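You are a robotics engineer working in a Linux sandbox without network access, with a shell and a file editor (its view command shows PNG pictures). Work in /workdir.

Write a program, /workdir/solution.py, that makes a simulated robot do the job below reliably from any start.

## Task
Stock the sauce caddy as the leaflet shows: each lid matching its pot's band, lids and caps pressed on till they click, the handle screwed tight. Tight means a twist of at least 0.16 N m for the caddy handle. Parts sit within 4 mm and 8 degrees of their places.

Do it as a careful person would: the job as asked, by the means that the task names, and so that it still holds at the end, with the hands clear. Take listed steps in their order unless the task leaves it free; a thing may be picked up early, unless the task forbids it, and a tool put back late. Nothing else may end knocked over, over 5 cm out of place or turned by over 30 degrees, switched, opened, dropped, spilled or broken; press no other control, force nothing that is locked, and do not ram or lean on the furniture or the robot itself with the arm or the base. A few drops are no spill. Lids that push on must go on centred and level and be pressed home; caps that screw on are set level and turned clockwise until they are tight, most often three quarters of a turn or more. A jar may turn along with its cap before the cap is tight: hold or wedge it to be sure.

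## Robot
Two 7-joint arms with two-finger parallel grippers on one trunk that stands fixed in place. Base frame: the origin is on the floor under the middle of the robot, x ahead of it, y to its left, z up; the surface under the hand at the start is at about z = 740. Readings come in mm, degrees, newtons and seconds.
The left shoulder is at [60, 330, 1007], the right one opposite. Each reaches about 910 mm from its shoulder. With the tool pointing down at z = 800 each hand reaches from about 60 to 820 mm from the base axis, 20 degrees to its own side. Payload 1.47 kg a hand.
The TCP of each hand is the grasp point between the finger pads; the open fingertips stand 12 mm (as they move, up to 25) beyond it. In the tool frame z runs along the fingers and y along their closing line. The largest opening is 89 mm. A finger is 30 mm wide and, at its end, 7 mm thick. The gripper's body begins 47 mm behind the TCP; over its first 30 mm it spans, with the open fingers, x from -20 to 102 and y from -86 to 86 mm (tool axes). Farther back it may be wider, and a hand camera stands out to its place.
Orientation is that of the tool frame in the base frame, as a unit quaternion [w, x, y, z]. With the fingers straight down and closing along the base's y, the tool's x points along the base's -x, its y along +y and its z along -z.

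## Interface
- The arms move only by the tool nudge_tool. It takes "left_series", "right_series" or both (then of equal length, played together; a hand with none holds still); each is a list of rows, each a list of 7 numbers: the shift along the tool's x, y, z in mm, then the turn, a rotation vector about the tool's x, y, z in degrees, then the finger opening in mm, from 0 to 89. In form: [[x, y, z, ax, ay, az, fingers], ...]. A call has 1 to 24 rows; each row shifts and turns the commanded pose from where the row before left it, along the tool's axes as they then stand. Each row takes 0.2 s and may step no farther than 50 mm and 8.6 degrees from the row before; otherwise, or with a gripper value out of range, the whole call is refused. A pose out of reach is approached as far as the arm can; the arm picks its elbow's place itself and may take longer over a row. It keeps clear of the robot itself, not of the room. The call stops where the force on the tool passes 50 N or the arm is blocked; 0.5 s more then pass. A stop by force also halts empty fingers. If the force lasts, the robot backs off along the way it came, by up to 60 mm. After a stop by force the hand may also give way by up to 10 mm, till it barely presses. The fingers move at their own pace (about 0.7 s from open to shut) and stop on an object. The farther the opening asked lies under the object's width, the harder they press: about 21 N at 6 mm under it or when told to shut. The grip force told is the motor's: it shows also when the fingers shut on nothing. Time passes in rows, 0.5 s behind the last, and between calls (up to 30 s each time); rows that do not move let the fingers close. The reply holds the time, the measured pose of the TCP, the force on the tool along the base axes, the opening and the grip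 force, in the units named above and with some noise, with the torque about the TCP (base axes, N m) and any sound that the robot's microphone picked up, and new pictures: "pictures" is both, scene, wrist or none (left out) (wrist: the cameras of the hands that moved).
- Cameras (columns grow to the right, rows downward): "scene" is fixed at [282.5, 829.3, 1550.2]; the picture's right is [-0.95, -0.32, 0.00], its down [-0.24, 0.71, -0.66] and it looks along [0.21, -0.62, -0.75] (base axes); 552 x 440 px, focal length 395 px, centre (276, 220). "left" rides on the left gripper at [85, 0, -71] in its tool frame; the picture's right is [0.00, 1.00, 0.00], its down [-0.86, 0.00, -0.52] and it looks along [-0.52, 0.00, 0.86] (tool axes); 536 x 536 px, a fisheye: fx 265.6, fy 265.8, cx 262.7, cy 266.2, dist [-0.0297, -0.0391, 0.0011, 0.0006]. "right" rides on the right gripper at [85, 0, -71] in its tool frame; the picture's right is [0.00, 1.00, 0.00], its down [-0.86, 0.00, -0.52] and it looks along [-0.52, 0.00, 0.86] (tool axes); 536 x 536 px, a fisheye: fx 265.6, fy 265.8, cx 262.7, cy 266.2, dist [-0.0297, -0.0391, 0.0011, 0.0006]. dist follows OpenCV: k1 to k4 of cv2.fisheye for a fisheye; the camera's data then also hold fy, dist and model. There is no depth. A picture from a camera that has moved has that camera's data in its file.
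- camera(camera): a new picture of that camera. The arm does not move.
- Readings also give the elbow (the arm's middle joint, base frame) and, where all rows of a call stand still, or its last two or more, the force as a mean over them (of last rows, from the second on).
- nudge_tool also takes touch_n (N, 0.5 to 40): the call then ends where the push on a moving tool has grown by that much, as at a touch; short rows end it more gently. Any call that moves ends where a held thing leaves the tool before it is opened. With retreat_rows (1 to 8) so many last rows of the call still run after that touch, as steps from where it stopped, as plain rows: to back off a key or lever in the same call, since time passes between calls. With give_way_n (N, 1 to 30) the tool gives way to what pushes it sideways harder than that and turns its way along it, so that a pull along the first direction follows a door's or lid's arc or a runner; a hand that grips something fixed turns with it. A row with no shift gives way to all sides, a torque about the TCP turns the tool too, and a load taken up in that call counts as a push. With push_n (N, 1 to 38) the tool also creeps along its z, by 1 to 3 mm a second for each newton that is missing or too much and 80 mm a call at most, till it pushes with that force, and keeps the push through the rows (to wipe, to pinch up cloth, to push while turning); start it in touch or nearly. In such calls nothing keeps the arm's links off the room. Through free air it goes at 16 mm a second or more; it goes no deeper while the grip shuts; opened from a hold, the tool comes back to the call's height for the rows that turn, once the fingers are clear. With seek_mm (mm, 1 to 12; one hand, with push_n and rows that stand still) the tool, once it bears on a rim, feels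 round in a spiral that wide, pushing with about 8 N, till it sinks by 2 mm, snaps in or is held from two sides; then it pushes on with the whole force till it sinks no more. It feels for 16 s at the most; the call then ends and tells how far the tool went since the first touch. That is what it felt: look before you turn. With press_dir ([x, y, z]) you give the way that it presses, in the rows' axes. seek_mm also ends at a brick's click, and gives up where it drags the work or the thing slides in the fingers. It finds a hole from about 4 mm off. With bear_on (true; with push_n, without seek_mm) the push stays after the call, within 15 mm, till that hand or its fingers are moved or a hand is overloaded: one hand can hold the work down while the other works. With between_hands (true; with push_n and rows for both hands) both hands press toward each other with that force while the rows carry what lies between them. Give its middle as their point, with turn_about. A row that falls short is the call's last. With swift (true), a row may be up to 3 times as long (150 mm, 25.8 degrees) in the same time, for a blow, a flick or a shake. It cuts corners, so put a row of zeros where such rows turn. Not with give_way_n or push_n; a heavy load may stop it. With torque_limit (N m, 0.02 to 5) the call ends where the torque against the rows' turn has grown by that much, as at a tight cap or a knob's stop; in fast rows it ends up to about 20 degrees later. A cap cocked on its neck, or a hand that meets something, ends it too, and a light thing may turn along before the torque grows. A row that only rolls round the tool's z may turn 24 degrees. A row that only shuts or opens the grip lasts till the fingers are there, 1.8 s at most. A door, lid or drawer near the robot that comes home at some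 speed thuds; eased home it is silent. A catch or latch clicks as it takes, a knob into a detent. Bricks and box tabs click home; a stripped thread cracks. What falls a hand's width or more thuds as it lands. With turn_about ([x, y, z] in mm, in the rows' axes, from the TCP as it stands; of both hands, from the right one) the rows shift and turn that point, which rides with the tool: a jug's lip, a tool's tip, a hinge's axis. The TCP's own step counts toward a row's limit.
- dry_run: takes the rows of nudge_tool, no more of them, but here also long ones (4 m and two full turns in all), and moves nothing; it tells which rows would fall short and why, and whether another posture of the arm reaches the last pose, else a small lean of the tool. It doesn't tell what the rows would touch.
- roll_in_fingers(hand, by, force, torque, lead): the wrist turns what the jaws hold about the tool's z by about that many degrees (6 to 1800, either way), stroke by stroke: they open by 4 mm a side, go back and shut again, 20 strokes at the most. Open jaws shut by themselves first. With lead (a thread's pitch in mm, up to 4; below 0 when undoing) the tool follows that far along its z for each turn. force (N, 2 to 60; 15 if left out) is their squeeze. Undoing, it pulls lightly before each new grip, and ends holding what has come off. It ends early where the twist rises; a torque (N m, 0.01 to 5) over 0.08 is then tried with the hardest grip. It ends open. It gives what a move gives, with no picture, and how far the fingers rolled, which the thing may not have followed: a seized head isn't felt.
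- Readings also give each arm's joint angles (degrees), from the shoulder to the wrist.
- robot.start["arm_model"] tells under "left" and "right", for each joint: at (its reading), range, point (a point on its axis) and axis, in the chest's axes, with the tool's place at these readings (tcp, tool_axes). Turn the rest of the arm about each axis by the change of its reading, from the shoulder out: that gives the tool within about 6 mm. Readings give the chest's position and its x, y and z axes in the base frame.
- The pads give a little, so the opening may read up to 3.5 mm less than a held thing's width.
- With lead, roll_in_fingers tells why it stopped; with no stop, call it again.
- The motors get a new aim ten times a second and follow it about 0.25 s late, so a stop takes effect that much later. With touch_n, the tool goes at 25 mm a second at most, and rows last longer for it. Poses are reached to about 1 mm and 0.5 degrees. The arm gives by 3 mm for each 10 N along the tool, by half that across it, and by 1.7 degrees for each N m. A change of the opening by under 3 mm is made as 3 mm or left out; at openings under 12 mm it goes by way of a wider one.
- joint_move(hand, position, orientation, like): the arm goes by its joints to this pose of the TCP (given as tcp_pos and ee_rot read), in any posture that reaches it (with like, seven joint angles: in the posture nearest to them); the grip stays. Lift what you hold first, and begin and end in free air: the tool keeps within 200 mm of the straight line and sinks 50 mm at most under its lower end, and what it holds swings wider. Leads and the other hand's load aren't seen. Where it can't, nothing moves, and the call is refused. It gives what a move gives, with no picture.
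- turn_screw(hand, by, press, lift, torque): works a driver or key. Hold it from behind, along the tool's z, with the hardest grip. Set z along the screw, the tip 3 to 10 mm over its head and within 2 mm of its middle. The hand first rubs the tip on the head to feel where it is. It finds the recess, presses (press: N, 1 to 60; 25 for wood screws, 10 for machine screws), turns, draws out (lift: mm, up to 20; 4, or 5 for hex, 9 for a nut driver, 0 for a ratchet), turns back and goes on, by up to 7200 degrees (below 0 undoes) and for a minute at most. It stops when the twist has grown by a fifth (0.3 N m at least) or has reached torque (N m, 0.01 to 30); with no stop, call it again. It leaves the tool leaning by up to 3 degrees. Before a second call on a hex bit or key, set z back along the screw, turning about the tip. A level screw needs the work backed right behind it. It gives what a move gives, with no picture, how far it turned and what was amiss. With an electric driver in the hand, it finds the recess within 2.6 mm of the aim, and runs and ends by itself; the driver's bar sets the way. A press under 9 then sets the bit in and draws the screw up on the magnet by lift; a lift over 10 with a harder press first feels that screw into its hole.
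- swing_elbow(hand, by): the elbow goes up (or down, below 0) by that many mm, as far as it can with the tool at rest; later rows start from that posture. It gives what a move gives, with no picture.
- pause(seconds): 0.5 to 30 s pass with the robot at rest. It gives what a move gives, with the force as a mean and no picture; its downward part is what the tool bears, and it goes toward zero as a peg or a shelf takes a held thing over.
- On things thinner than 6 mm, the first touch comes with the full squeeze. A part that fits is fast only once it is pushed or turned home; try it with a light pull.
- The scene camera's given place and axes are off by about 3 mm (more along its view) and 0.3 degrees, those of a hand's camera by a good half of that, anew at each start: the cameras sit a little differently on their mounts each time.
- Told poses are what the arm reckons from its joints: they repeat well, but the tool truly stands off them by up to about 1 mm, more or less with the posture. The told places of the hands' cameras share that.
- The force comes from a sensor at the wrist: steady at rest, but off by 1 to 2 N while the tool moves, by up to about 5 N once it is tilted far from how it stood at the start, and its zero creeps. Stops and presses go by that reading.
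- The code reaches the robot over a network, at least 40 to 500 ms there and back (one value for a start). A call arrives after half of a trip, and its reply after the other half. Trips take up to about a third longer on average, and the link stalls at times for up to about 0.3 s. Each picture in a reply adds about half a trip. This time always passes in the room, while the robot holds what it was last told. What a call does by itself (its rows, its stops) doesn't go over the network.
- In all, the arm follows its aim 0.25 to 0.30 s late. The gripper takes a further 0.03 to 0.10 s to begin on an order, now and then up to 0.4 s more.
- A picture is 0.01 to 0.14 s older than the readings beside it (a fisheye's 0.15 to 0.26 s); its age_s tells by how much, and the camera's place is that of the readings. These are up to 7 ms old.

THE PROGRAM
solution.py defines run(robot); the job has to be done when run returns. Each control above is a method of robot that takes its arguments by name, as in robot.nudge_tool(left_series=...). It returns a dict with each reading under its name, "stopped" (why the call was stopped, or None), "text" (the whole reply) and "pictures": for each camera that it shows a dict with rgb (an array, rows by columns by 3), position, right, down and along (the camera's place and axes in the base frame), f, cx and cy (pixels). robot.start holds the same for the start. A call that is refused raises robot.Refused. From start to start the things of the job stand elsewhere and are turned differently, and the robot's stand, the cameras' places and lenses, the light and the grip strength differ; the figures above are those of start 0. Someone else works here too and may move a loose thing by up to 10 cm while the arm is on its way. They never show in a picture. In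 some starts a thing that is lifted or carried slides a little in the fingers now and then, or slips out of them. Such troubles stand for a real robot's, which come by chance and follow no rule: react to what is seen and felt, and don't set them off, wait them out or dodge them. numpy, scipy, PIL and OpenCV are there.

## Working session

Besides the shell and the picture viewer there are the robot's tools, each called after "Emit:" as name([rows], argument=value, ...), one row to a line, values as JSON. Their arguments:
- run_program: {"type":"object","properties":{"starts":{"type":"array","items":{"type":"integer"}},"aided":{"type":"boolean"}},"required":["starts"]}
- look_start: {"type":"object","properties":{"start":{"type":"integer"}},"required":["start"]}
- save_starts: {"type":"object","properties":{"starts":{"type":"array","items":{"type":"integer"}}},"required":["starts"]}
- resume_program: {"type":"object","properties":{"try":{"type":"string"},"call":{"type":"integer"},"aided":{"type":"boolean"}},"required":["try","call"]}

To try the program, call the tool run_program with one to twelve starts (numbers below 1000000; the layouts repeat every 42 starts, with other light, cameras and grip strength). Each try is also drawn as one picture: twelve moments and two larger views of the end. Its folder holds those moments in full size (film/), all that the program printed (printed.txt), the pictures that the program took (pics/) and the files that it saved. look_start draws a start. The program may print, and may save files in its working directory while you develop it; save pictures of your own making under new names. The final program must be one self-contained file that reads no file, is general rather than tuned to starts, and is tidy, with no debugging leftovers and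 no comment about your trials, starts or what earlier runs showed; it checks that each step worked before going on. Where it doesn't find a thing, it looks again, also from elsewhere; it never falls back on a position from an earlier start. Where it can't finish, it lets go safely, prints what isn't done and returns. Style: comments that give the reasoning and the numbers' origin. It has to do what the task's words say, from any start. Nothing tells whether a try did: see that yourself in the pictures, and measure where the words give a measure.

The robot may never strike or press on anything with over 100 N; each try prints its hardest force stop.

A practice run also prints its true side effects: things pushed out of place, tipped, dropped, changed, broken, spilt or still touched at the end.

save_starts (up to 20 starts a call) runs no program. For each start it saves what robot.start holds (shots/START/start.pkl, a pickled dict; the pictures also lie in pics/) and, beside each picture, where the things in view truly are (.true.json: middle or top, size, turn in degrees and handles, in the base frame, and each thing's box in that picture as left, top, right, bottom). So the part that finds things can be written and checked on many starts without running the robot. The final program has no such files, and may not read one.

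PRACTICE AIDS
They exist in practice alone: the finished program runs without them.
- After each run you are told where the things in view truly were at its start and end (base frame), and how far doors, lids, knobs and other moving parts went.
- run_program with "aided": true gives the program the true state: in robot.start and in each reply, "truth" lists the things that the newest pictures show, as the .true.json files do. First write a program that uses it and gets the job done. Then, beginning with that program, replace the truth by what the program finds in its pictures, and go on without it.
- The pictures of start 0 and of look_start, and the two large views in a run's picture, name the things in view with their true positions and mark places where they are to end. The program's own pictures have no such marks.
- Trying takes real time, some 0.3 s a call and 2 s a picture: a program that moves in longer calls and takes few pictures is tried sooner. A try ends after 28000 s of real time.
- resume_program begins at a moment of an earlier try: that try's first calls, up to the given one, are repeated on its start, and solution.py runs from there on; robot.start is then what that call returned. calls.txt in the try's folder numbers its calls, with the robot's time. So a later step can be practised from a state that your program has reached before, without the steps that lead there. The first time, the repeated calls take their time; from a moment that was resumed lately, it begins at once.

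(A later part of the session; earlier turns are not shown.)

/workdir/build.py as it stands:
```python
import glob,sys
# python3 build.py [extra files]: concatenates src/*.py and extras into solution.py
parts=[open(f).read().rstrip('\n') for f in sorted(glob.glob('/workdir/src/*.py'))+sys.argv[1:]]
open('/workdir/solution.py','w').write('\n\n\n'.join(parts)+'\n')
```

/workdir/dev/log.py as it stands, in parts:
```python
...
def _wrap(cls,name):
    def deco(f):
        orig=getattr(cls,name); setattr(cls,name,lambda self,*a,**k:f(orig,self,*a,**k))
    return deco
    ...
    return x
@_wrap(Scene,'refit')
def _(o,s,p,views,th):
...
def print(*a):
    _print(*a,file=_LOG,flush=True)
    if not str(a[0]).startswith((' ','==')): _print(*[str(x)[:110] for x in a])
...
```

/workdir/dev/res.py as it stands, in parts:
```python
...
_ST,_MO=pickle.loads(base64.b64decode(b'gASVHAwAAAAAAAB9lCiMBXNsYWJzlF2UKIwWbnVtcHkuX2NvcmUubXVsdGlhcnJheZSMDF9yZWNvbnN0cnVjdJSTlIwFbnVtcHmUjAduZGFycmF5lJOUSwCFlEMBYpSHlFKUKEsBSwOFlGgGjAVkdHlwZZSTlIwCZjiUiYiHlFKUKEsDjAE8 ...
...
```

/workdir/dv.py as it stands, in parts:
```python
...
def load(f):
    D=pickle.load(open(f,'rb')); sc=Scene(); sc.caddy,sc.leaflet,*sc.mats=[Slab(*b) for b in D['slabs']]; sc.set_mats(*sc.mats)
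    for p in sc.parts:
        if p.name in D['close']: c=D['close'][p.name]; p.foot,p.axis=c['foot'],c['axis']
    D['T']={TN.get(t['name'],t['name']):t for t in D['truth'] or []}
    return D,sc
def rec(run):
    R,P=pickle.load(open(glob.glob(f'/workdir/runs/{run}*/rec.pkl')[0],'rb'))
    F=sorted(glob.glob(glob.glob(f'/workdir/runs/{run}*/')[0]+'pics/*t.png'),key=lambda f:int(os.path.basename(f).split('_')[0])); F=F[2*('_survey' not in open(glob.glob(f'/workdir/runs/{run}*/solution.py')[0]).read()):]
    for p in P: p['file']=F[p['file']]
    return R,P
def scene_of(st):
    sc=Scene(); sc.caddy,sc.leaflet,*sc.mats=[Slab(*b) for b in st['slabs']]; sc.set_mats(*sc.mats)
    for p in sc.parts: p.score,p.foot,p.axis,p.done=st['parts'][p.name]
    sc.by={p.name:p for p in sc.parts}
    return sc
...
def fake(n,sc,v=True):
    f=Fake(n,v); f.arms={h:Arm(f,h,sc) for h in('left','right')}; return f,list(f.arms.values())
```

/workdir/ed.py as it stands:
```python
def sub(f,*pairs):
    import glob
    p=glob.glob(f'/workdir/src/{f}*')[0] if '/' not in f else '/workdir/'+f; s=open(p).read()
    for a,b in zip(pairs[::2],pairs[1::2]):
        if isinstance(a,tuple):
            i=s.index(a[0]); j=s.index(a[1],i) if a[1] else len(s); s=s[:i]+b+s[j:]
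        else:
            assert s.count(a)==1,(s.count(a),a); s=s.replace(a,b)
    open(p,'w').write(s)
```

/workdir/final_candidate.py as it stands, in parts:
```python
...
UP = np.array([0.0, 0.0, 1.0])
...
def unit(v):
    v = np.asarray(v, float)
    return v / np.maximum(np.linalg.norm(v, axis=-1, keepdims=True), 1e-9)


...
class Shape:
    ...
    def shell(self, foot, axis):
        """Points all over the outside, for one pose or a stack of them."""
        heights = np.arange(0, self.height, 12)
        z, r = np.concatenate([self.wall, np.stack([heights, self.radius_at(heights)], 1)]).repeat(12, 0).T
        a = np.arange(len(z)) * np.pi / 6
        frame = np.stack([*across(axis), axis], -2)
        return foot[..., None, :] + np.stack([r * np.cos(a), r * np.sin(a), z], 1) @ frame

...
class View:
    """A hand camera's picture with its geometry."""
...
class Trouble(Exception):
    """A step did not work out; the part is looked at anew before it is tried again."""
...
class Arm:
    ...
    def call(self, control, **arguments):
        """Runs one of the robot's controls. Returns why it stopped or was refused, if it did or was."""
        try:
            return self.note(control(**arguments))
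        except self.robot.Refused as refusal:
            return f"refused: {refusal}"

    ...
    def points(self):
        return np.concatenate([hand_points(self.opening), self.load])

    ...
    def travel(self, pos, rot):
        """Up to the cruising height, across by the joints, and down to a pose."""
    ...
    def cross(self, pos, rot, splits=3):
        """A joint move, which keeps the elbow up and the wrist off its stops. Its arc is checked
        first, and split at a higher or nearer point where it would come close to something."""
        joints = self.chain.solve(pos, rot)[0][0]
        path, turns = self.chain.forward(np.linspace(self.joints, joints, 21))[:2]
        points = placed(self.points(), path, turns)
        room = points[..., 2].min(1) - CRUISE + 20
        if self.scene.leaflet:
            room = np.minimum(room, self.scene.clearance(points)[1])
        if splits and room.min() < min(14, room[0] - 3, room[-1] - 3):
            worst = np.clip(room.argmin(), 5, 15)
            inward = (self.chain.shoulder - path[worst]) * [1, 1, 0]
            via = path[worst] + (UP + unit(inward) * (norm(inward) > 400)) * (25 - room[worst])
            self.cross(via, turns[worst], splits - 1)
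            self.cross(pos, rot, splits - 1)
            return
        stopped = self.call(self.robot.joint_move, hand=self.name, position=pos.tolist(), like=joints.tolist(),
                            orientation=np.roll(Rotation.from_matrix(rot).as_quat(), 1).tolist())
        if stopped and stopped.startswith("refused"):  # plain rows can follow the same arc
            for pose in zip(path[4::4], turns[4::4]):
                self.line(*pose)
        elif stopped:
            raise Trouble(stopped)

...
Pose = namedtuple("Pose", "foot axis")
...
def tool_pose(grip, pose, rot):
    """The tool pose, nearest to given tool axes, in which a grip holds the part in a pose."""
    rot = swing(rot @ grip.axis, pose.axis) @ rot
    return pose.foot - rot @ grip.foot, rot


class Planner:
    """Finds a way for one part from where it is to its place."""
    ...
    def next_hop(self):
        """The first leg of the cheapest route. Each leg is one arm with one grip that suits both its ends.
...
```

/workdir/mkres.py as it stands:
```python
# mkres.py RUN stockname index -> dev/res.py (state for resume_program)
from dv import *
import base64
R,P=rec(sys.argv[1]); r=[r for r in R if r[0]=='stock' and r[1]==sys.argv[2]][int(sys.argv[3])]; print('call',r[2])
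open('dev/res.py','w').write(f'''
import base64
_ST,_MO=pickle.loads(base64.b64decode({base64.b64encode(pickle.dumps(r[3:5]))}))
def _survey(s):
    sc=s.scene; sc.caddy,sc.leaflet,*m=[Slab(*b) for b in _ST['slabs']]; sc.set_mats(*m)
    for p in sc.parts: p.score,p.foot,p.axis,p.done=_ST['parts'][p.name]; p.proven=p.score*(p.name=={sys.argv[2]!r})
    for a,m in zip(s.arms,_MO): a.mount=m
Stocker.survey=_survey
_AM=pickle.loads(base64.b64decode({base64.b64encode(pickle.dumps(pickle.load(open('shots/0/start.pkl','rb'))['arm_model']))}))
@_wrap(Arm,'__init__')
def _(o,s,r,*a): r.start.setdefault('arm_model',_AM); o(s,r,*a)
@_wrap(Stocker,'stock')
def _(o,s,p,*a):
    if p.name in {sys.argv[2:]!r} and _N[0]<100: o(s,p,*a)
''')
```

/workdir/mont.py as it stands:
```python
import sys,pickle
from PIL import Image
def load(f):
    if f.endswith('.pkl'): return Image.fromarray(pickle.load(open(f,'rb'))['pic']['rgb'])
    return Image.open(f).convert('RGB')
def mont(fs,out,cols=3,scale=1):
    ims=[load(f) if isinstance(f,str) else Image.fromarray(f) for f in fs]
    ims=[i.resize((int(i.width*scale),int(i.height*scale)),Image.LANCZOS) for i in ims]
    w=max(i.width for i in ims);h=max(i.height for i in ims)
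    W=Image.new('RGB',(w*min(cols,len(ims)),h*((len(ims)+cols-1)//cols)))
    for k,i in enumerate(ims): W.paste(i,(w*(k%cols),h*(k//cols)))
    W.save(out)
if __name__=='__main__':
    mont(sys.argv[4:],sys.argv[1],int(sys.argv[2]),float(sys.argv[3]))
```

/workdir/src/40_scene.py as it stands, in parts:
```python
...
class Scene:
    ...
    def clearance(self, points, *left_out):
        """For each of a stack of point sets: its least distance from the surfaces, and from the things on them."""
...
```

Emit:
run_program(starts=[420030,420031,420032,420033,420035,420036,420037], aided=false)

```text
start 420030: the program ran to its end; ended at 1824 s after 859 calls; force stops 0; side effects: none; picture: runs/035_start420030/film.png
truly, at the start (base frame, mm): sauce caddy middle [432.0, 28.0, 760.0], turned -90.0 degrees; carrot pot middle [285.0, 340.0, 773.0], turned -90.0 degrees; celery pot middle [366.0, 457.0, 773.0], turned -138.0 degrees; onion pot middle [274.0, -394.0, 773.0], turned -76.0 degrees; garlic pot middle [363.0, -200.0, 773.0], turned -90.0 degrees; tomato pot middle [363.0, 260.0, 773.0], turned -90.0 degrees; walnut pot middle [285.0, -280.0, 773.0], turned -90.0 degrees; oil cruet middle [560.0, 327.0, 797.0], turned -18.0 degrees; vinegar cruet middle [591.0, -229.0, 787.0], turned -5.0 degrees; small salt shaker middle [429.0, 221.0, 783.0], turned -103.0 degrees; small pepper shaker middle [433.0, -362.0, 783.0], turned 129.0 degrees; orange pot lid middle [363.0, 340.0, 756.0], turned -90.0 degrees; green pot lid middle [236.0, 265.0, 754.0], turned 117.0 degrees; white pot lid middle [363.0, -280.0, 756.0], turned -90.0 degrees; yellow pot lid middle [285.0, -200.0, 756.0], turned -90.0 degrees; red pot lid middle [254.0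, 473.0, 752.0], turned -98.0 degrees
truly, at the end (base frame, mm): sauce caddy middle [433.0, 28.0, 760.0], turned -90.0 degrees; carrot pot middle [362.0, 139.0, 771.0], turned -135.0 degrees; celery pot middle [362.0, 64.0, 771.0], turned 147.0 degrees; onion pot middle [362.0, -8.0, 771.0], turned -31.0 degrees; garlic pot middle [362.0, -82.0, 771.0], turned -60.0 degrees; tomato pot middle [436.0, 140.0, 771.0], turned -95.0 degrees; walnut pot middle [437.0, -82.0, 771.0], turned -60.0 degrees; oil cruet middle [508.0, 139.0, 795.0], turned -63.0 degrees; vinegar cruet middle [509.0, -82.0, 795.0], turned 24.0 degrees; small salt shaker middle [508.0, 73.0, 781.0], turned -103.0 degrees; small pepper shaker middle [507.0, -16.0, 781.0], turned 148.0 degrees; orange pot lid middle [362.0, 139.0, 792.0], turned -105.0 degrees; green pot lid middle [362.0, 64.0, 792.0], turned 103.0 degrees; white pot lid middle [362.0, -8.0, 792.0], turned -60.0 degrees; yellow pot lid middle [362.0, -82.0, 792.0], turned -60.0 degrees; red pot lid middle [436.0, 140.0, 792.0], turned 128.0 degrees
tomato pot: it was moved
pepper shaker: stopped in row 4 (right hand): the held thing left the tool; the commanded pose is now the measured one
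vinegar cap: the fingers did not close on it
The caddy is stocked.

start 420031: the program ran to its end; ended at 1312 s after 684 calls; force stops 0; side effects: none; picture: runs/035_start420031/film.png
truly, at the start (base frame, mm): sauce caddy middle [491.0, 90.0, 760.0], turned -88.0 degrees; carrot pot middle [335.0, 390.0, 773.0], turned -90.0 degrees; celery pot middle [443.0, 560.0, 764.0], turned 1.0 degrees; onion pot middle [278.0, -308.0, 769.0], turned -114.0 degrees; garlic pot middle [417.0, -150.0, 773.0], turned -91.0 degrees; tomato pot middle [413.0, 310.0, 773.0], turned -90.0 degrees; walnut pot middle [338.0, -229.0, 773.0], turned -91.0 degrees; oil cruet middle [546.0, 291.0, 797.0], turned 119.0 degrees; vinegar cruet middle [523.0, -353.0, 797.0], turned -16.0 degrees; small salt shaker middle [502.0, 447.0, 783.0], turned -147.0 degrees; small pepper shaker middle [488.0, -264.0, 783.0], turned 22.0 degrees; orange pot lid middle [413.0, 390.0, 756.0], turned -90.0 degrees; green pot lid middle [317.0, 275.0, 756.0], turned 27.0 degrees; white pot lid middle [416.0, -230.0, 756.0], turned -91.0 degrees; yellow pot lid middle [298.0, -138.0, 756.0], turned -79.0 degrees; red pot lid middle [338.0, 513.0, 756.0], turned -117.0 degrees
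truly, at the end (base frame, mm): sauce caddy middle [492.0, 90.0, 760.0], turned -88.0 degrees; carrot pot middle [418.0, 198.0, 771.0], turned -136.0 degrees; celery pot middle [420.0, 125.0, 771.0], turned 34.0 degrees; onion pot middle [422.0, 51.0, 771.0], turned -71.0 degrees; garlic pot middle [425.0, -23.0, 771.0], turned -92.0 degrees; tomato pot middle [492.0, 201.0, 771.0], turned -90.0 degrees; walnut pot middle [498.0, -21.0, 771.0], turned -76.0 degrees; oil cruet middle [564.0, 202.0, 795.0], turned 104.0 degrees; vinegar cruet middle [570.0, -18.0, 795.0], turned -2.0 degrees; small salt shaker middle [565.0, 137.0, 781.0], turned -163.0 degrees; small pepper shaker middle [567.0, 47.0, 781.0], turned 66.0 degrees; orange pot lid middle [418.0, 198.0, 792.0], turned -105.0 degrees; green pot lid middle [420.0, 125.0, 792.0], turned 12.0 degrees; white pot lid middle [422.0, 51.0, 792.0], turned -45.0 degrees; yellow pot lid middle [425.0, -23.0, 792.0], turned -49.0 degrees; red pot lid middle [492.0, 201.0, 792.0], turned -147.0 degrees
The caddy is stocked.

start 420032: the program ran to its end; ended at 1566 s after 774 calls; force stops 0; side effects: none; picture: runs/035_start420032/film.png
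truly, at the start (base frame, mm): sauce caddy middle [480.0, 156.0, 760.0], turned -170.0 degrees; carrot pot middle [306.0, 437.0, 773.0], turned 4.0 degrees; celery pot middle [480.0, 579.0, 769.0], turned -37.0 degrees; onion pot middle [318.0, -296.0, 773.0], turned -57.0 degrees; garlic pot middle [413.0, -100.0, 773.0], turned -90.0 degrees; tomato pot middle [414.0, 338.0, 773.0], turned -1.0 degrees; walnut pot middle [312.0, -209.0, 773.0], turned 129.0 degrees; oil cruet middle [591.0, 454.0, 797.0], turned -24.0 degrees; vinegar cruet middle [634.0, -216.0, 787.0], turned 91.0 degrees; small salt shaker middle [493.0, 480.0, 783.0], turned -90.0 degrees; small pepper shaker middle [489.0, -233.0, 783.0], turned 147.0 degrees; orange pot lid middle [441.0, 412.0, 756.0], turned 109.0 degrees; green pot lid middle [316.0, 345.0, 756.0], turned -173.0 degrees; white pot lid middle [414.0, -205.0, 756.0], turned 137.0 degrees; yellow pot lid middle [329.0, -62.0, 756.0], turned -89.0 degrees; red pot lid middle [335.0, 520.0, 756.0], turned -90.0 degrees
truly, at the end (base frame, mm): sauce caddy middle [480.0, 156.0, 760.0], turned -170.0 degrees; carrot pot middle [578.0, 247.0, 771.0], turned -25.0 degrees; celery pot middle [504.0, 233.0, 771.0], turned 88.0 degrees; onion pot middle [431.0, 219.0, 771.0], turned 3.0 degrees; garlic pot middle [359.0, 206.0, 771.0], turned -74.0 degrees; tomato pot middle [591.0, 173.0, 771.0], turned -18.0 degrees; walnut pot middle [372.0, 133.0, 771.0], turned -141.0 degrees; oil cruet middle [604.0, 102.0, 795.0], turned -54.0 degrees; vinegar cruet middle [385.0, 63.0, 795.0], turned 151.0 degrees; small salt shaker middle [538.0, 90.0, 781.0], turned -120.0 degrees; small pepper shaker middle [450.0, 75.0, 781.0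], turned 162.0 degrees; orange pot lid middle [578.0, 247.0, 792.0], turned 94.0 degrees; green pot lid middle [504.0, 233.0, 792.0], turned -173.0 degrees; white pot lid middle [431.0, 219.0, 792.0], turned 166.0 degrees; yellow pot lid middle [359.0, 206.0, 792.0], turned -60.0 degrees; red pot lid middle [591.0, 173.0, 792.0], turned -135.0 degrees
carrot pot: stopped in row 4 (left hand): the held thing left the tool; the commanded pose is now the measured one
celery pot: stopped in row 5 (left hand): the held thing left the tool; the commanded pose is now the measured one
walnut pot: stopped in row 4 (right hand): the held thing left the tool; the commanded pose is now the measured one
The caddy is stocked.

start 420033: the program ran to its end; ended at 1349 s after 714 calls; force stops 0; side effects: none; picture: runs/035_start420033/film.png
truly, at the start (base frame, mm): sauce caddy middle [554.0, 81.0, 760.0], turned -88.0 degrees; carrot pot middle [435.0, 390.0, 773.0], turned -90.0 degrees; celery pot middle [587.0, 425.0, 773.0], turned -94.0 degrees; onion pot middle [422.0, -349.0, 773.0], turned 49.0 degrees; garlic pot middle [513.0, -150.0, 773.0], turned -90.0 degrees; tomato pot middle [536.0, 277.0, 773.0], turned 94.0 degrees; walnut pot middle [435.0, -230.0, 773.0], turned -90.0 degrees; oil cruet middle [650.0, 356.0, 797.0], turned -70.0 degrees; vinegar cruet middle [758.0, -242.0, 787.0], turned -103.0 degrees; small salt shaker middle [589.0, 564.0, 756.0], turned 2.0 degrees; small pepper shaker middle [594.0, -121.0, 783.0], turned -36.0 degrees; orange pot lid middle [513.0, 390.0, 756.0], turned -90.0 degrees; green pot lid middle [387.0, 295.0, 754.0], turned -15.0 degrees; white pot lid middle [513.0, -230.0, 756.0],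 turned -90.0 degrees; yellow pot lid middle [435.0, -150.0, 756.0], turned -90.0 degrees; red pot lid middle [433.0, 523.0, 754.0], turned 91.0 degrees
truly, at the end (base frame, mm): sauce caddy middle [554.0, 81.0, 760.0], turned -88.0 degrees; carrot pot middle [479.0, 190.0, 771.0], turned -105.0 degrees; celery pot middle [482.0, 117.0, 771.0], turned -124.0 degrees; onion pot middle [483.0, 43.0, 771.0], turned 79.0 degrees; garlic pot middle [488.0, -31.0, 771.0], turned -59.0 degrees; tomato pot middle [553.0, 192.0, 771.0], turned 94.0 degrees; walnut pot middle [561.0, -29.0, 771.0], turned -59.0 degrees; oil cruet middle [625.0, 194.0, 795.0], turned -115.0 degrees; vinegar cruet middle [633.0, -26.0, 795.0], turned -88.0 degrees; small salt shaker middle [628.0, 129.0, 781.0], turned 171.0 degrees; small pepper shaker middle [630.0, 39.0, 781.0], turned -51.0 degrees; orange pot lid middle [479.0, 190.0, 792.0], turned -120.0 degrees; green pot lid middle [482.0, 117.0, 792.0], turned -45.0 degrees; white pot lid middle [483.0, 43.0, 792.0], turned -90.0 degrees; yellow pot lid middle [488.0, -31.0, 792.0], turned -75.0 degrees; red pot lid middle [553.0, 192.0, 792.0], turned -15.0 degrees
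The caddy is stocked.

start 420035: the program ran to its end; ended at 1899 s after 1182 calls; force stops 6, the hardest at 92 N; side effects: none; picture: runs/035_start420035/film.png
truly, at the start (base frame, mm): sauce caddy middle [441.0, 28.0, 760.0], turned -93.0 degrees; carrot pot middle [285.0, 340.0, 773.0], turned -90.0 degrees; celery pot middle [363.0, 420.0, 773.0], turned -90.0 degrees; onion pot middle [250.0, -451.0, 765.0], turned -172.0 degrees; garlic pot middle [363.0, -200.0, 773.0], turned -90.0 degrees; tomato pot middle [252.0, 431.0, 773.0], turned 114.0 degrees; walnut pot middle [275.0, -248.0, 773.0], turned -152.0 degrees; oil cruet middle [600.0, 252.0, 787.0], turned 57.0 degrees; vinegar cruet middle [509.0, -213.0, 797.0], turned 57.0 degrees; small salt shaker middle [442.0, 293.0, 783.0], turned 178.0 degrees; small pepper shaker middle [438.0, -280.0, 783.0], turned 164.0 degrees; orange pot lid middle [363.0, 340.0, 756.0], turned -90.0 degrees; green pot lid middle [294.0, 267.0, 756.0], turned -84.0 degrees; white pot lid middle [363.0, -280.0, 756.0], turned -90.0 degrees; yellow pot lid middle [244.0, -154.0, 752.0], turned -34.0 degrees; red pot lid middle [441.0, 367.0, 756.0], turned 163.0 degrees
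truly, at the end (base frame, mm): sauce caddy middle [441.0, 28.0, 760.0], turned -93.0 degrees; carrot pot middle [377.0, 143.0, 771.0], turned -105.0 degrees; celery pot middle [373.0, 69.0, 771.0], turned -106.0 degrees; onion pot middle [369.0, -4.0, 771.0], turned 10.0 degrees; garlic pot middle [364.0, -79.0, 771.0], turned -60.0 degrees; tomato pot middle [451.0, 139.0, 771.0], turned 53.0 degrees; walnut pot middle [438.0, -83.0, 771.0], turned -152.0 degrees; oil cruet middle [523.0, 135.0, 795.0], turned 71.0 degrees; vinegar cruet middle [510.0, -87.0, 795.0], turned 87.0 degrees; small salt shaker middle [518.0, 68.0, 781.0], turned 148.0 degrees; small pepper shaker middle [514.0, -20.0, 781.0], turned 179.0 degrees; orange pot lid middle [377.0, 143.0, 792.0], turned -105.0 degrees; green pot lid middle [373.0, 69.0, 792.0], turned -130.0 degrees; white pot lid middle [369.0, -4.0, 792.0], turned -45.0 degrees; yellow pot lid middle [364.0, -79.0, 792.0], turned -124.0 degrees; red pot lid middle [451.0, 139.0, 792.0], turned 88.0 degrees
celery pot: it was moved
handle: stopped in row 3 (right hand): the force on the tool passed its limit at 78 N (the readings are from after the stop); the commanded pose is now the measured one
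handle: stopped in row 3 (right hand): the force on the tool passed its limit at 63 N (the readings are from after the stop); the commanded pose is now the measured one
handle: stopped in row 3 (right hand): the force on the tool passed its limit at 92 N (the readings are from after the stop); the commanded pose is now the measured one
handle: stopped in row 3 (right hand): the force on the tool passed its limit at 62 N (the readings are from after the stop); the commanded pose is now the measured one
handle: stopped in row 2 (right hand): the force on the tool passed its limit at 50 N (the readings are from after the stop); the commanded pose is now the measured one
handle: stopped in row 3 (right hand): the force on the tool passed its limit at 78 N (the readings are from after the stop); the commanded pose is now the measured one
Not done: handle

start 420036: the program ran to its end; ended at 1399 s after 735 calls; force stops 0; side effects: none; picture: runs/035_start420036/film.png
truly, at the start (base frame, mm): sauce caddy middle [450.0, 80.0, 760.0], turned -164.0 degrees; carrot pot middle [342.0, 379.0, 773.0], turned -91.0 degrees; celery pot middle [421.0, 458.0, 773.0], turned -91.0 degrees; onion pot middle [302.0, -378.0, 771.0], turned -165.0 degrees; garlic pot middle [413.0, -150.0, 773.0], turned -90.0 degrees; tomato pot middle [500.0, 393.0, 773.0], turned 101.0 degrees; walnut pot middle [335.0, -230.0, 773.0], turned -90.0 degrees; oil cruet middle [608.0, 415.0, 797.0], turned 118.0 degrees; vinegar cruet middle [548.0, -123.0, 797.0], turned 35.0 degrees; small salt shaker middle [494.0, 480.0, 783.0], turned -97.0 degrees; small pepper shaker middle [501.0, -403.0, 756.0], turned 0.0 degrees; orange pot lid middle [420.0, 378.0,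 756.0], turned -91.0 degrees; green pot lid middle [368.0, 281.0, 756.0], turned -4.0 degrees; white pot lid middle [413.0, -230.0, 756.0], turned -90.0 degrees; yellow pot lid middle [313.0, -150.0, 756.0], turned 80.0 degrees; red pot lid middle [313.0, 456.0, 756.0], turned 18.0 degrees
truly, at the end (base frame, mm): sauce caddy middle [450.0, 80.0, 760.0], turned -164.0 degrees; carrot pot middle [537.0, 178.0, 771.0], turned -116.0 degrees; celery pot middle [467.0, 159.0, 771.0], turned -120.0 degrees; onion pot middle [395.0, 139.0, 771.0], turned -19.0 degrees; garlic pot middle [324.0, 117.0, 771.0], turned -75.0 degrees; tomato pot middle [558.0, 107.0, 771.0], turned 86.0 degrees; walnut pot middle [345.0, 46.0, 771.0], turned -35.0 degrees; oil cruet middle [578.0, 38.0, 795.0], turned 87.0 degrees; vinegar cruet middle [364.0, -23.0, 795.0], turned 49.0 degrees; small salt shaker middle [514.0, 19.0, 781.0], turned -156.0 degrees; small pepper shaker middle [428.0, -4.0, 781.0], turned -156.0 degrees; orange pot lid middle [537.0, 178.0, 792.0], turned -121.0 degrees; green pot lid middle [467.0, 159.0, 792.0], turned -19.0 degrees; white pot lid middle [395.0, 139.0, 792.0], turned -61.0 degrees; yellow pot lid middle [324.0, 117.0, 792.0], turned 95.0 degrees; red pot lid middle [558.0, 107.0, 792.0], turned -27.0 degrees
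The caddy is stocked.

start 420037: the program ran to its end; ended at 2014 s after 1000 calls; force stops 0; side effects: none; picture: runs/035_start420037/film.png
truly, at the start (base frame, mm): sauce caddy middle [344.0, 135.0, 760.0], turned -89.0 degrees; carrot pot middle [285.0, 440.0, 773.0], turned -90.0 degrees; celery pot middle [333.0, 582.0, 769.0], turned 6.0 degrees; onion pot middle [248.0, -292.0, 773.0], turned 11.0 degrees; garlic pot middle [265.0, -74.0, 773.0], turned 3.0 degrees; tomato pot middle [341.0, 364.0, 773.0], turned -61.0 degrees; walnut pot middle [272.0, -146.0, 773.0], turned -64.0 degrees; oil cruet middle [610.0, 388.0, 787.0], turned 130.0 degrees; vinegar cruet middle [592.0, -380.0, 760.0], turned -159.0 degrees; small salt shaker middle [418.0, 561.0, 783.0], turned 148.0 degrees; small pepper shaker middle [384.0, -105.0, 783.0], turned 180.0 degrees; orange pot lid middle [363.0, 440.0, 756.0], turned -90.0 degrees; green pot lid middle [436.0, 491.0, 756.0], turned 91.0 degrees; white pot lid middle [363.0, -180.0, 756.0], turned -90.0 degrees; yellow pot lid middle [439.0, -280.0, 756.0], turned 95.0 degrees; red pot lid middle [244.0, 538.0, 756.0], turned 152.0 degrees
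truly, at the end (base frame, mm): sauce caddy middle [344.0, 135.0, 760.0], turned -89.0 degrees; carrot pot middle [272.0, 246.0, 771.0], turned -120.0 degrees; celery pot middle [273.0, 171.0, 771.0], turned -114.0 degrees; onion pot middle [275.0, 97.0, 771.0], turned -49.0 degrees; garlic pot middle [275.0, 23.0, 771.0], turned 2.0 degrees; tomato pot middle [346.0, 246.0, 771.0], turned -61.0 degrees; walnut pot middle [349.0, 25.0, 771.0], turned -142.0 degrees; oil cruet middle [418.0, 248.0, 795.0], turned 115.0 degrees; vinegar cruet middle [422.0, 26.0, 795.0], turned -92.0 degrees; small salt shaker middle [419.0, 182.0, 781.0], turned 88.0 degrees; small pepper shaker middle [420.0, 92.0, 781.0], turned -151.0 degrees; orange pot lid middle [272.0, 246.0, 792.0], turned 176.0 degrees; green pot lid middle [273.0, 171.0, 792.0], turned 2.0 degrees; white pot lid middle [275.0, 97.0, 792.0], turned -77.0 degrees; yellow pot lid middle [275.0, 23.0, 792.0], turned 125.0 degrees; red pot lid middle [346.0, 246.0, 792.0], turned 108.0 degrees
walnut pot: stopped in row 4 (right hand): the held thing left the tool; the commanded pose is now the measured one
carrot lid: it was moved
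vinegar cruet: stopped in row 5 (right hand): the held thing left the tool; the commanded pose is now the measured one
vinegar cruet: stopped in row 3 (right hand): the held thing left the tool; the commanded pose is now the measured one
vinegar cruet: stopped in row 4 (right hand): the held thing left the tool; the commanded pose is now the measured one
The caddy is stocked.
```

```bash
cd /workdir; tail -62 runs/035_start420035/calls.txt | awk '{printf "%s:%s:%s ", $1,$2,substr($4,1,1)}'; echo; python3 - <<'E'
import glob,json,os,numpy as np
from dv import *
F=sorted(glob.glob('runs/035_start420035/pics/*t.json'),key=lambda f:int(os.path.basename(f).split('_')[0]))
for f in F[-48:]:
    j=json.load(open(f)); tool=np.array([j[k] for k in('right','down','along')]).T@View.AXES
    p=np.array(j['position'])-tool@View.PLACE
    if p[2]<860: print(os.path.basename(f),p.round(),tool[:,2].round(2),tool[:,1].round(2))
print(F[-1])
E
```

```text
1073:1813.0:n 1074:1816.2:j 1075:1817.2:n 1076:1820.5:j 1077:1821.5:n 1078:1826.6:n 1079:1828.2:j 1080:1829.5:n 1081:1830.7:n 1082:1831.9:n 1083:1833.1:n 1084:1834.3:n 1085:1835.9:n 1086:1836.9:n 1087:1839.2:n 1088:1840.6:n 1089:1843.3:n 1090:1845.0:n 1091:1846.1:n 1092:1847.7:n 1093:1849.2:n 1094:1850.2:n 1095:1851.2:n 1096:1852.2:n 1097:1853.5:n 1098:1855.1:n 1099:1856.0:n 1100:1857.0:n 1101:1858.0:n 1102:1859.0:n 1103:1860.5:n 1104:1861.5:n 1105:1862.7:n 1106:1863.8:n 1107:1865.1:n 1108:1866.5:n 1109:1867.8:n 1110:1868.8:n 1111:1870.0:n 1112:1871.2:n 1113:1872.4:n 1114:1873.3:n 1115:1874.1:n 1116:1875.0:n 1117:1875.8:n 1118:1878.3:j 1119:1879.4:n 1120:1880.5:n 1121:1881.3:n 1122:1882.2:n 1123:1883.0:n 1124:1884.6:n 1125:1885.6:n 1126:1886.6:n 1127:1889.3:n 1128:1890.5:n 1129:1891.7:n 1130:1892.7:n 1131:1893.5:n 1132:1896.0:n 1133:1896.8:n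 1134:1898.6:n 
755_right.json [ 649. -294.  814.] [-0.3   0.45 -0.85] [-0.83 -0.55 -0.  ]
786_right.json [ 404. -214.  820.] [ 0.77  0.16 -0.62] [ 0.21 -0.98  0.  ]
844_right.json [ 405. -213.  817.] [ 0.77  0.17 -0.61] [ 0.22 -0.98 -0.  ]
880_right.json [ 402. -215.  821.] [ 0.77  0.18 -0.61] [ 0.23 -0.97  0.  ]
915_right.json [ 403. -214.  815.] [ 0.76  0.18 -0.62] [ 0.23 -0.97  0.  ]
950_right.json [ 400. -216.  820.] [ 0.76  0.19 -0.62] [ 0.24 -0.97 -0.  ]
996_right.json [ 402. -215.  816.] [ 0.76  0.19 -0.62] [ 0.24 -0.97 -0.  ]
1031_right.json [ 402. -214.  820.] [ 0.76  0.2  -0.62] [ 0.25 -0.97  0.  ]
1089_right.json [ 403. -214.  816.] [ 0.76  0.2  -0.62] [ 0.25 -0.97  0.  ]
1123_right.json [ 398. -215.  820.] [ 0.76  0.21 -0.61] [ 0.26 -0.97 -0.  ]
1158_right.json [ 398. -214.  816.] [ 0.76  0.2  -0.62] [ 0.25 -0.97 -0.  ]
1192_right.json [ 397. -215.  820.] [ 0.76  0.21 -0.61] [ 0.26 -0.96 -0.  ]
1239_right.json [ 398. -214.  816.] [ 0.76  0.22 -0.61] [ 0.27 -0.96 -0.  ]
runs/035_start420035/pics/1239_right.json
```

View /workdir/runs/035_start420035/film.png

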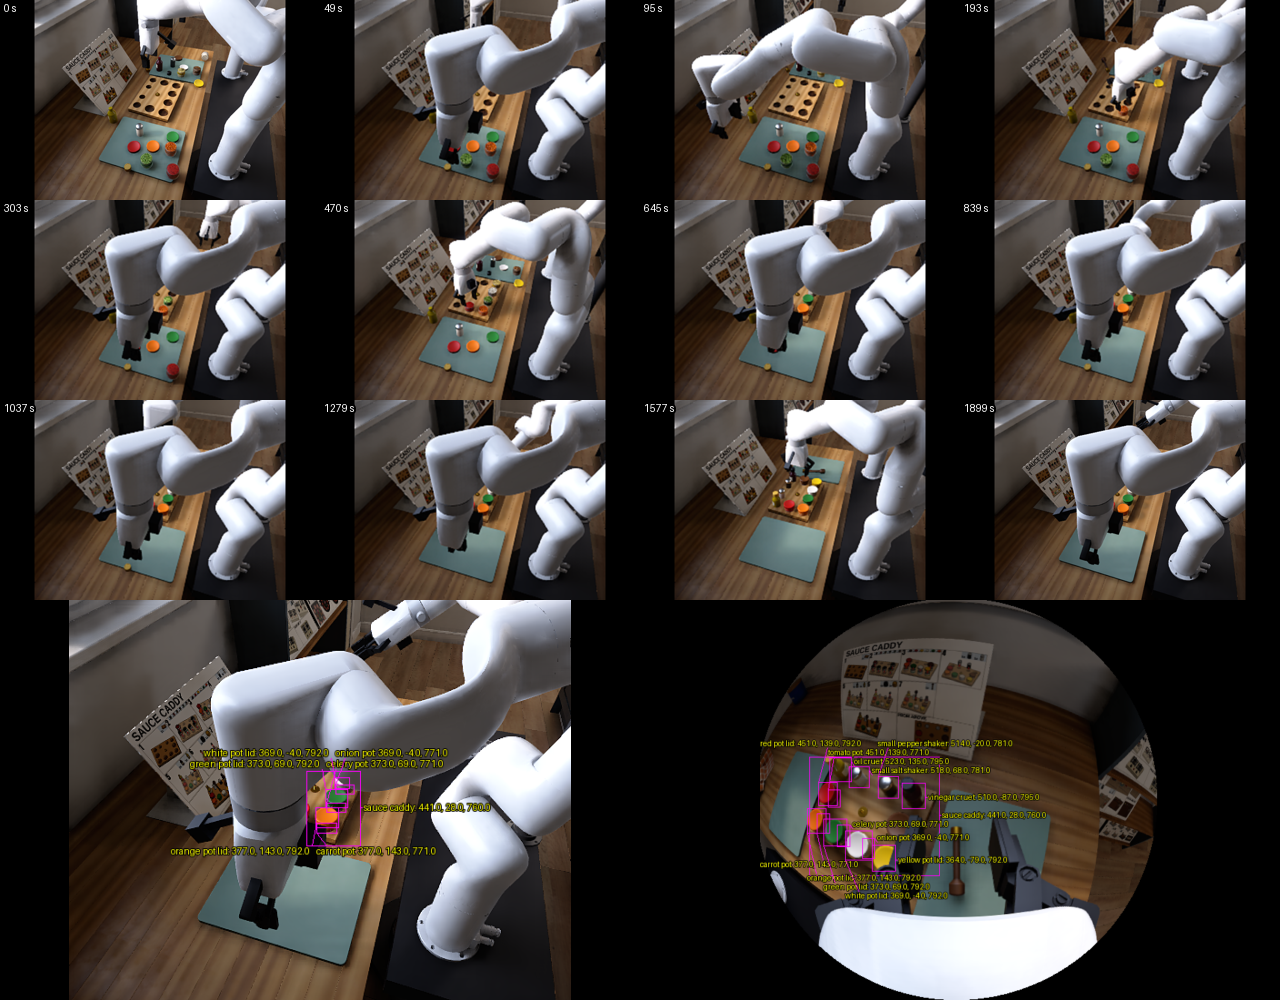

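```bash
cd /workdir && python3 - <<'E'
import glob,json,os,numpy as np
from dv import *
F=sorted(glob.glob('runs/035_start420035/pics/*t.json'),key=lambda f:int(os.path.basename(f).split('_')[0]))
ims=[]
for f in F:
    n=int(os.path.basename(f).split('_')[0])
    if not (780<n<=880 or 990<n<1032): continue
    j=json.load(open(f)); tool=np.array([j[k] for k in('right','down','along')]).T@View.AXES
    p=np.array(j['position'])-tool@View.PLACE
    print(os.path.basename(f),p.round(1),tool[:,2].round(2),tool[:,1].round(2))
    if 844<=n<=880: ims.append(cv2.resize(cv2.imread(f[:-4]+'png')[100:400,120:420],(450,450)))
cv2.imwrite('v/a.png',(255*(np.hstack(ims[:4])/255)**.6).astype(np.uint8))
E
```

```text
786_right.json [ 404.2 -214.4  820.3] [ 0.77  0.16 -0.62] [ 0.21 -0.98  0.  ]
844_right.json [ 404.7 -213.5  817. ] [ 0.77  0.17 -0.61] [ 0.22 -0.98 -0.  ]
859_left.json [437.5  25.1 925.8] [ 0. -0. -1.] [-0.37  0.93 -0.  ]
861_left.json [441.5  30.2 926. ] [ 0. -0. -1.] [ 0.99 -0.15  0.  ]
866_right.json [ 409.  -254.2  875.1] [ 0. -0. -1.] [-0.98  0.21 -0.  ]
868_right.json [ 460.3 -196.3  874.8] [ 0. -0. -1.] [ 0.32 -0.95  0.  ]
870_right.json [ 385.2 -181.3  874.2] [-0.  0. -1.] [0.67 0.75 0.  ]
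880_right.json [ 402.2 -215.2  820.6] [ 0.77  0.18 -0.61] [ 0.23 -0.97  0.  ]
996_right.json [ 402.3 -215.3  816.5] [ 0.76  0.19 -0.62] [ 0.24 -0.97 -0.  ]
1009_left.json [438.7  25.8 925.9] [-0.  0. -1.] [-0.37  0.93  0.  ]
1012_left.json [443.   30.7 925.9] [-0. -0. -1.] [ 0.99 -0.14 -0.  ]
1017_right.json [ 406.5 -254.9  875.2] [-0. -0. -1.] [-0.98  0.2   0.  ]
1019_right.json [ 457.7 -197.3  875.5] [ 0. -0. -1.] [ 0.31 -0.95  0.  ]
1021_right.json [ 382.  -181.9  875.7] [ 0.  0. -1.] [0.66 0.75 0.  ]
1031_right.json [ 402.3 -213.6  820.4] [ 0.76  0.2  -0.62] [ 0.25 -0.97  0.  ]
```

View /workdir/v/a.png

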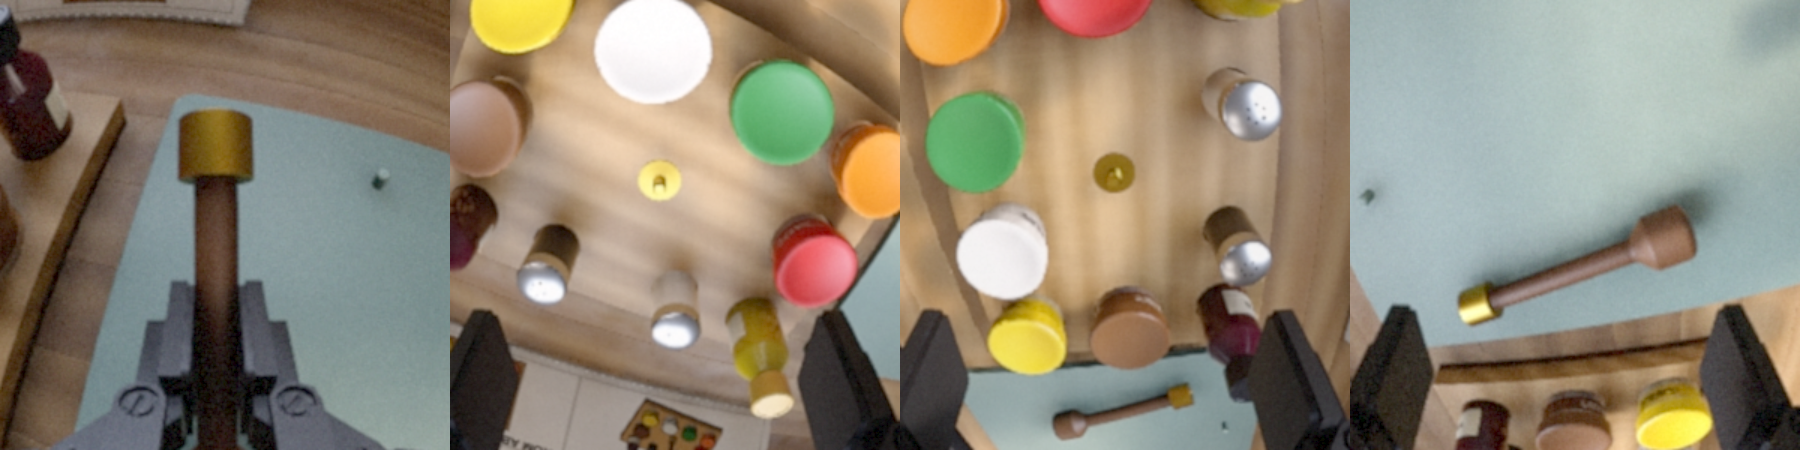

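```bash
cd /workdir && cat > t30.py <<'E'
from dv import *
R,P=rec('028_start119'); r=[r for r in R if r[0]=='stock' and r[1]=='handle'][0]; sc=scene_of(r[3]); p=sc.by['handle']
print(p.foot,p.axis,[m.middle for m in sc.mats],sc.leaflet.middle)
f,arms=fake(35,sc,True)
h=Planner(sc,arms,p).next_hop(); print(h.arm.name,h.grip,h.target)
p.foot,p.axis=h.target
p.axis=-unit([.98,.21,0]); p.foot=np.array([444,-205,763.])-p.axis*90
h=Planner(sc,arms,p).next_hop(); print(h.arm.name,h.grip,h.target,h.take[:,2],h.leave[:,2],h.leave[:,0])
arm=h.arm; pos,rot=tool_pose(h.grip,p,h.take); arm.travel(pos,rot); print('picked')
arm.load=p.shape.shell(*h.grip[:2]); p.foot=None; arm.opening=6
arm.travel(*tool_pose(h.grip,Pose(h.target.foot+35*UP,h.target.axis),h.leave))
E
python3 t30.py; awk '$1>=735 && $1<=835 {printf "%s:%s:%s ", $1,$2,substr($4,1,1)}' runs/035_start420035/calls.txt; grep -h "refused" runs/0[23]*/log.txt | sed 's/# [0-9]*//' | cut -c1-200 | sed 's/[0-9]\+/N/g' | sort | uniq -c | sort -rn | head; grep -c refused runs/0[23][0-9]*/log.txt | grep -v ":0" | tail -30 | sed 's/runs.//;s/.log.txt//' | tr '\n' ' '
```

```text
[ 573.65 -180.9   751.18] [ 0.57 -0.82  0.06] [array([402.44, 339.6 , 745.  ]), array([ 403.01, -280.61,  745.  ])] [730.2   36.85 877.86]
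right Grip(foot=array([-102.64,    0.  ,   91.35]), axis=array([ 0.82, -0.  , -0.57]), width=np.float64(30.8), cost=1.375) Pose(foot=array([ 468.07, -200.65,  750.  ]), axis=array([0., 0., 1.]))
right Grip(foot=array([35.38,  0.  , 78.24]), axis=array([-0.59, -0.  , -0.81]), width=np.float64(14.0), cost=1.4) Pose(foot=array([ 288.07, -200.54,  750.  ]), axis=array([0., 0., 1.])) [ 0.79  0.17 -0.59] [-0.51 -0.29 -0.81] [ 0.7   0.4  -0.59]
J right [ 498. -240.  908.] [  3. -11.  14. 162.  15. -14.  41.]
J right [ 462. -218.  899.] [ 21.  -9.   3. 171.  19. -32.  13.]
J right [ 450. -204.  881.] [ 27.   1.   0. 173.  16. -49.  -2.]
L right [ 450. -204.  780.] [ 25.  36.  -1. 164.  10. -74.   5.]
picked
L right [ 450. -204.  895.] [ 27.  -4.   1. 174.  18. -45.  -4.]
J right [ 420. -160.  923.] [ 27. -27.  -2. 166.   4.   7.   5.]
J right [ 312. -186.  946.] [ 28. -45.  -1. 160.   4.  56.   2.]
J right [ 304. -189.  956.] [ 29. -23.  -0. 140.   2.  79.   1.]
J right [ 303. -192.  946.] [ 30.  -4.   0. 126.  -0.  95.  -0.]
L right [ 303. -192.  869.] [ 30.   2.   0. 132.  -0.  82.  -0.]
735:1284.6:n 736:1285.4:n 737:1286.6:n 738:1287.8:n 739:1289.2:n 740:1290.0:n 741:1291.0:n 742:1292.3:n 743:1293.5:n 744:1295.2:n 745:1296.4:n 746:1297.7:n 747:1298.9:n 748:1300.1:n 749:1301.6:n 750:1302.8:n 751:1303.8:n 752:1305.0:n 753:1306.2:n 754:1307.3:n 755:1308.2:n 756:1309.0:n 757:1309.8:n 758:1310.8:n 759:1311.9:n 760:1312.7:n 761:1313.7:n 762:1314.7:n 763:1315.8:n 764:1317.0:n 765:1318.0:n 766:1318.8:n 767:1319.6:n 768:1320.4:n 769:1321.5:n 770:1322.3:n 771:1323.2:n 772:1324.2:n 773:1325.2:n 774:1326.6:n 775:1327.6:n 776:1328.6:n 777:1331.1:n 778:1332.3:n 779:1333.7:n 780:1334.7:n 781:1335.5:n 782:1336.7:n 783:1340.2:j 784:1341.2:j 785:1342.3:j 786:1344.1:j 787:1346.6:j 788:1348.2:n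 789:1349.2:n 790:1354.9:j 791:1355.9:n 792:1361.1:j 793:1364.8:j 794:1365.6:n 795:1367.4:n 796:1368.4:n 797:1371.7:j 798:1372.7:n 799:1375.9:j 800:1376.9:n 801:1383.7:n 802:1385.5:j 803:1386.8:n 804:1388.0:n 805:1389.2:n 806:1390.2:n 807:1391.2:n 808:1392.6:n 809:1393.6:n 810:1396.0:n 811:1397.4:n 812:1400.1:n 813:1401.8:n 814:1402.9:n 815:1404.5:n 816:1406.0:n 817:1407.0:n 818:1407.9:n 819:1409.1:n 820:1410.3:n 821:1411.5:n 822:1412.4:n 823:1413.4:n 824:1414.6:n 825:1415.8:n 826:1417.5:n 827:1418.5:n 828:1419.6:n 829:1420.8:n 830:1422.0:n 831:1426.5:j 832:1427.4:n 833:1428.2:n 834:1429.0:n 835:1429.8:n       6 oil cruet: refused: it found no way there; nothing moved
      1 vinegar cap: refused: it found no way there; nothing moved
023_start106:7 
```

```bash
cd /workdir && awk '$1>=700 && $1<=737 {printf "%s:%s:%s ", $1,$2,substr($4,1,1)}' runs/035_start420035/calls.txt; python3 - <<'E'
from dv import *
s=pickle.load(open('shots/35/start.pkl','rb')); m=s['arm_model']['right']; print(np.array(m['range']).T); print(np.array(m['point'])); print(m['at'])
# how often were there runs of refused joint moves in earlier tries: picture numbers count refused calls too
for d in sorted(glob.glob('runs/03[1-5]*')):
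    L=[l.split() for l in open(d+'/calls.txt') if l[0].isdigit()]
    e=[l for l in open(d+'/printed.txt') if l.startswith('END')]
    print(d[14:],len(L),e and e[0].split()[1],end=' | ')
E
```

```text
700:1227.0:n 701:1228.8:j 702:1230.2:j 703:1231.7:j 704:1232.9:n 705:1233.9:n 706:1234.9:n 707:1237.1:n 708:1238.3:n 709:1239.5:n 710:1240.9:j 711:1242.2:j 712:1243.5:j 713:1245.2:j 714:1246.6:n 715:1247.6:n 716:1250.8:j 717:1251.8:n 718:1255.1:j 719:1256.1:n 720:1263.4:j 721:1264.5:n 722:1265.5:n 723:1266.5:n 724:1267.5:n 725:1268.5:n 726:1269.9:n 727:1270.9:n 728:1273.2:n 729:1274.6:n 730:1277.6:n 731:1279.4:n 732:1280.4:n 733:1282.0:n 734:1283.5:n 735:1284.6:n 736:1285.4:n 737:1286.6:n [[-175. -116. -175.   -3. -175.  -95. -175.]
 [ 175.  118.  175.  181.  175.  178.  175.]]
[[  60.  -330.     0. ]
 [  60.  -330.     0. ]
 [  24.6 -234.4  274.7]
 [  75.1 -244.8  284.8]
 [ 411.9 -341.8  263.4]
 [ 411.9 -341.8  263.4]
 [ 483.5 -367.8  166.5]]
[-69.71, -20.36, 56.42, 118.0, 17.46, 74.24, 160.04]
142 832 832 | 152 674 674 | 153 692 692 | 160 705 705 | 167 689 689 | 172 728 728 | 184 696 696 | 4200 734 734 | 4201 778 778 | 4202 851 851 | 4203 785 785 | 4205 673 673 | 4206 688 688 | 4208 794 794 | 8409 940 940 | 8411 715 715 | 8412 765 765 | 8414 737 737 | 8415 753 753 | 8417 822 822 | 8418 742 742 | 42020 741 741 | 42021 705 705 | 42022 857 857 | 42024 688 688 | 42025 740 740 | 42028 763 763 | 42029 668 668 | 420030 859 [] | 420031 683 [] | 420032 774 [] | 420033 714 [] | 420035 1134 [] | 420036 735 [] | 420037 1000 [] | 
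```

```bash
cd /workdir && python3 - <<'E'
from ed import sub
sub('50','''        stopped = self.call(self.robot.joint_move''','''        if self.scene.leaflet and np.min(self.scene.clearance(points[1:-1])) < 0:
            raise Trouble("there is no clear way")
        stopped = self.call(self.robot.joint_move''')
sub('dev/log.py',"@_wrap(Scene,'refit')","""@_wrap(Arm,'call')
def _(o,s,c,**k):
    j,p=s.joints,s.pos; x=o(s,c,**k)
    if 'like' in k and (x or np.abs(s.joints-k['like']).max()>15): print('      JOINT',s.name,p.round(),j.round(),'->',np.round(k['position']),np.round(k['like']),x or s.joints.round())
    return x
@_wrap(Scene,'refit')""")
E
python3 mkres.py 028_start119 handle 0; cat >> dev/res.py <<'E'
_ST['parts']['handle']=(0.4,np.array([532,-186,761.]),-unit([.98,.21,-.03]),False); _MO=[np.zeros(6)]*2
@_wrap(Arm,'call')
def _(o,s,c,**k):
    x=o(s,c,**k); print('      at',s.name,'J' if 'like' in k else 'n',s.pos.round(),s.joints.round()); return x
@_wrap(Stocker,'stock')
def _(o,s,p,again):
    if not again: o(s,p,again)
E
python3 build.py dev/log.py dev/res.py
```

```text
call 669
```

Emit:
resume_program(try="035_start420035", call=719, aided=false)

```text
start 420035: the program ran to its end; ended at 1314 s after 29 calls; force stops 0; side effects: none; picture: runs/036_start420035/film.png
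truly, at the start (base frame, mm): sauce caddy middle [441.0, 28.0, 760.0], turned -93.0 degrees; carrot pot middle [285.0, 340.0, 773.0], turned -90.0 degrees; celery pot middle [363.0, 420.0, 773.0], turned -90.0 degrees; onion pot middle [250.0, -451.0, 765.0], turned -172.0 degrees; garlic pot middle [363.0, -200.0, 773.0], turned -90.0 degrees; tomato pot middle [252.0, 431.0, 773.0], turned 114.0 degrees; walnut pot middle [275.0, -248.0, 773.0], turned -152.0 degrees; oil cruet middle [600.0, 252.0, 787.0], turned 57.0 degrees; vinegar cruet middle [509.0, -213.0, 797.0], turned 57.0 degrees; small salt shaker middle [442.0, 293.0, 783.0], turned 178.0 degrees; small pepper shaker middle [438.0, -280.0, 783.0], turned 164.0 degrees; orange pot lid middle [363.0, 340.0, 756.0], turned -90.0 degrees; green pot lid middle [294.0, 267.0, 756.0], turned -84.0 degrees; white pot lid middle [363.0, -280.0, 756.0], turned -90.0 degrees; yellow pot lid middle [244.0, -154.0, 752.0], turned -34.0 degrees; red pot lid middle [441.0, 367.0, 756.0], turned 163.0 degrees
truly, at the end (base frame, mm): sauce caddy middle [441.0, 28.0, 760.0], turned -93.0 degrees; carrot pot middle [377.0, 143.0, 771.0], turned -105.0 degrees; celery pot middle [373.0, 69.0, 771.0], turned -106.0 degrees; onion pot middle [369.0, -4.0, 771.0], turned 10.0 degrees; garlic pot middle [364.0, -79.0, 771.0], turned -60.0 degrees; tomato pot middle [451.0, 139.0, 771.0], turned 53.0 degrees; walnut pot middle [438.0, -83.0, 771.0], turned -152.0 degrees; oil cruet middle [523.0, 135.0, 795.0], turned 71.0 degrees; vinegar cruet middle [510.0, -87.0, 795.0], turned 87.0 degrees; small salt shaker middle [518.0, 68.0, 781.0], turned 148.0 degrees; small pepper shaker middle [514.0, -20.0, 781.0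], turned 179.0 degrees; orange pot lid middle [377.0, 143.0, 792.0], turned -105.0 degrees; green pot lid middle [373.0, 69.0, 792.0], turned -130.0 degrees; white pot lid middle [369.0, -4.0, 792.0], turned -45.0 degrees; yellow pot lid middle [364.0, -79.0, 792.0], turned -124.0 degrees; red pot lid middle [451.0, 139.0, 792.0], turned 88.0 degrees
handle: there is no clear way
handle: there is no clear way
Not done: handle
END 28 1187.2179608345032 16.862914366
```

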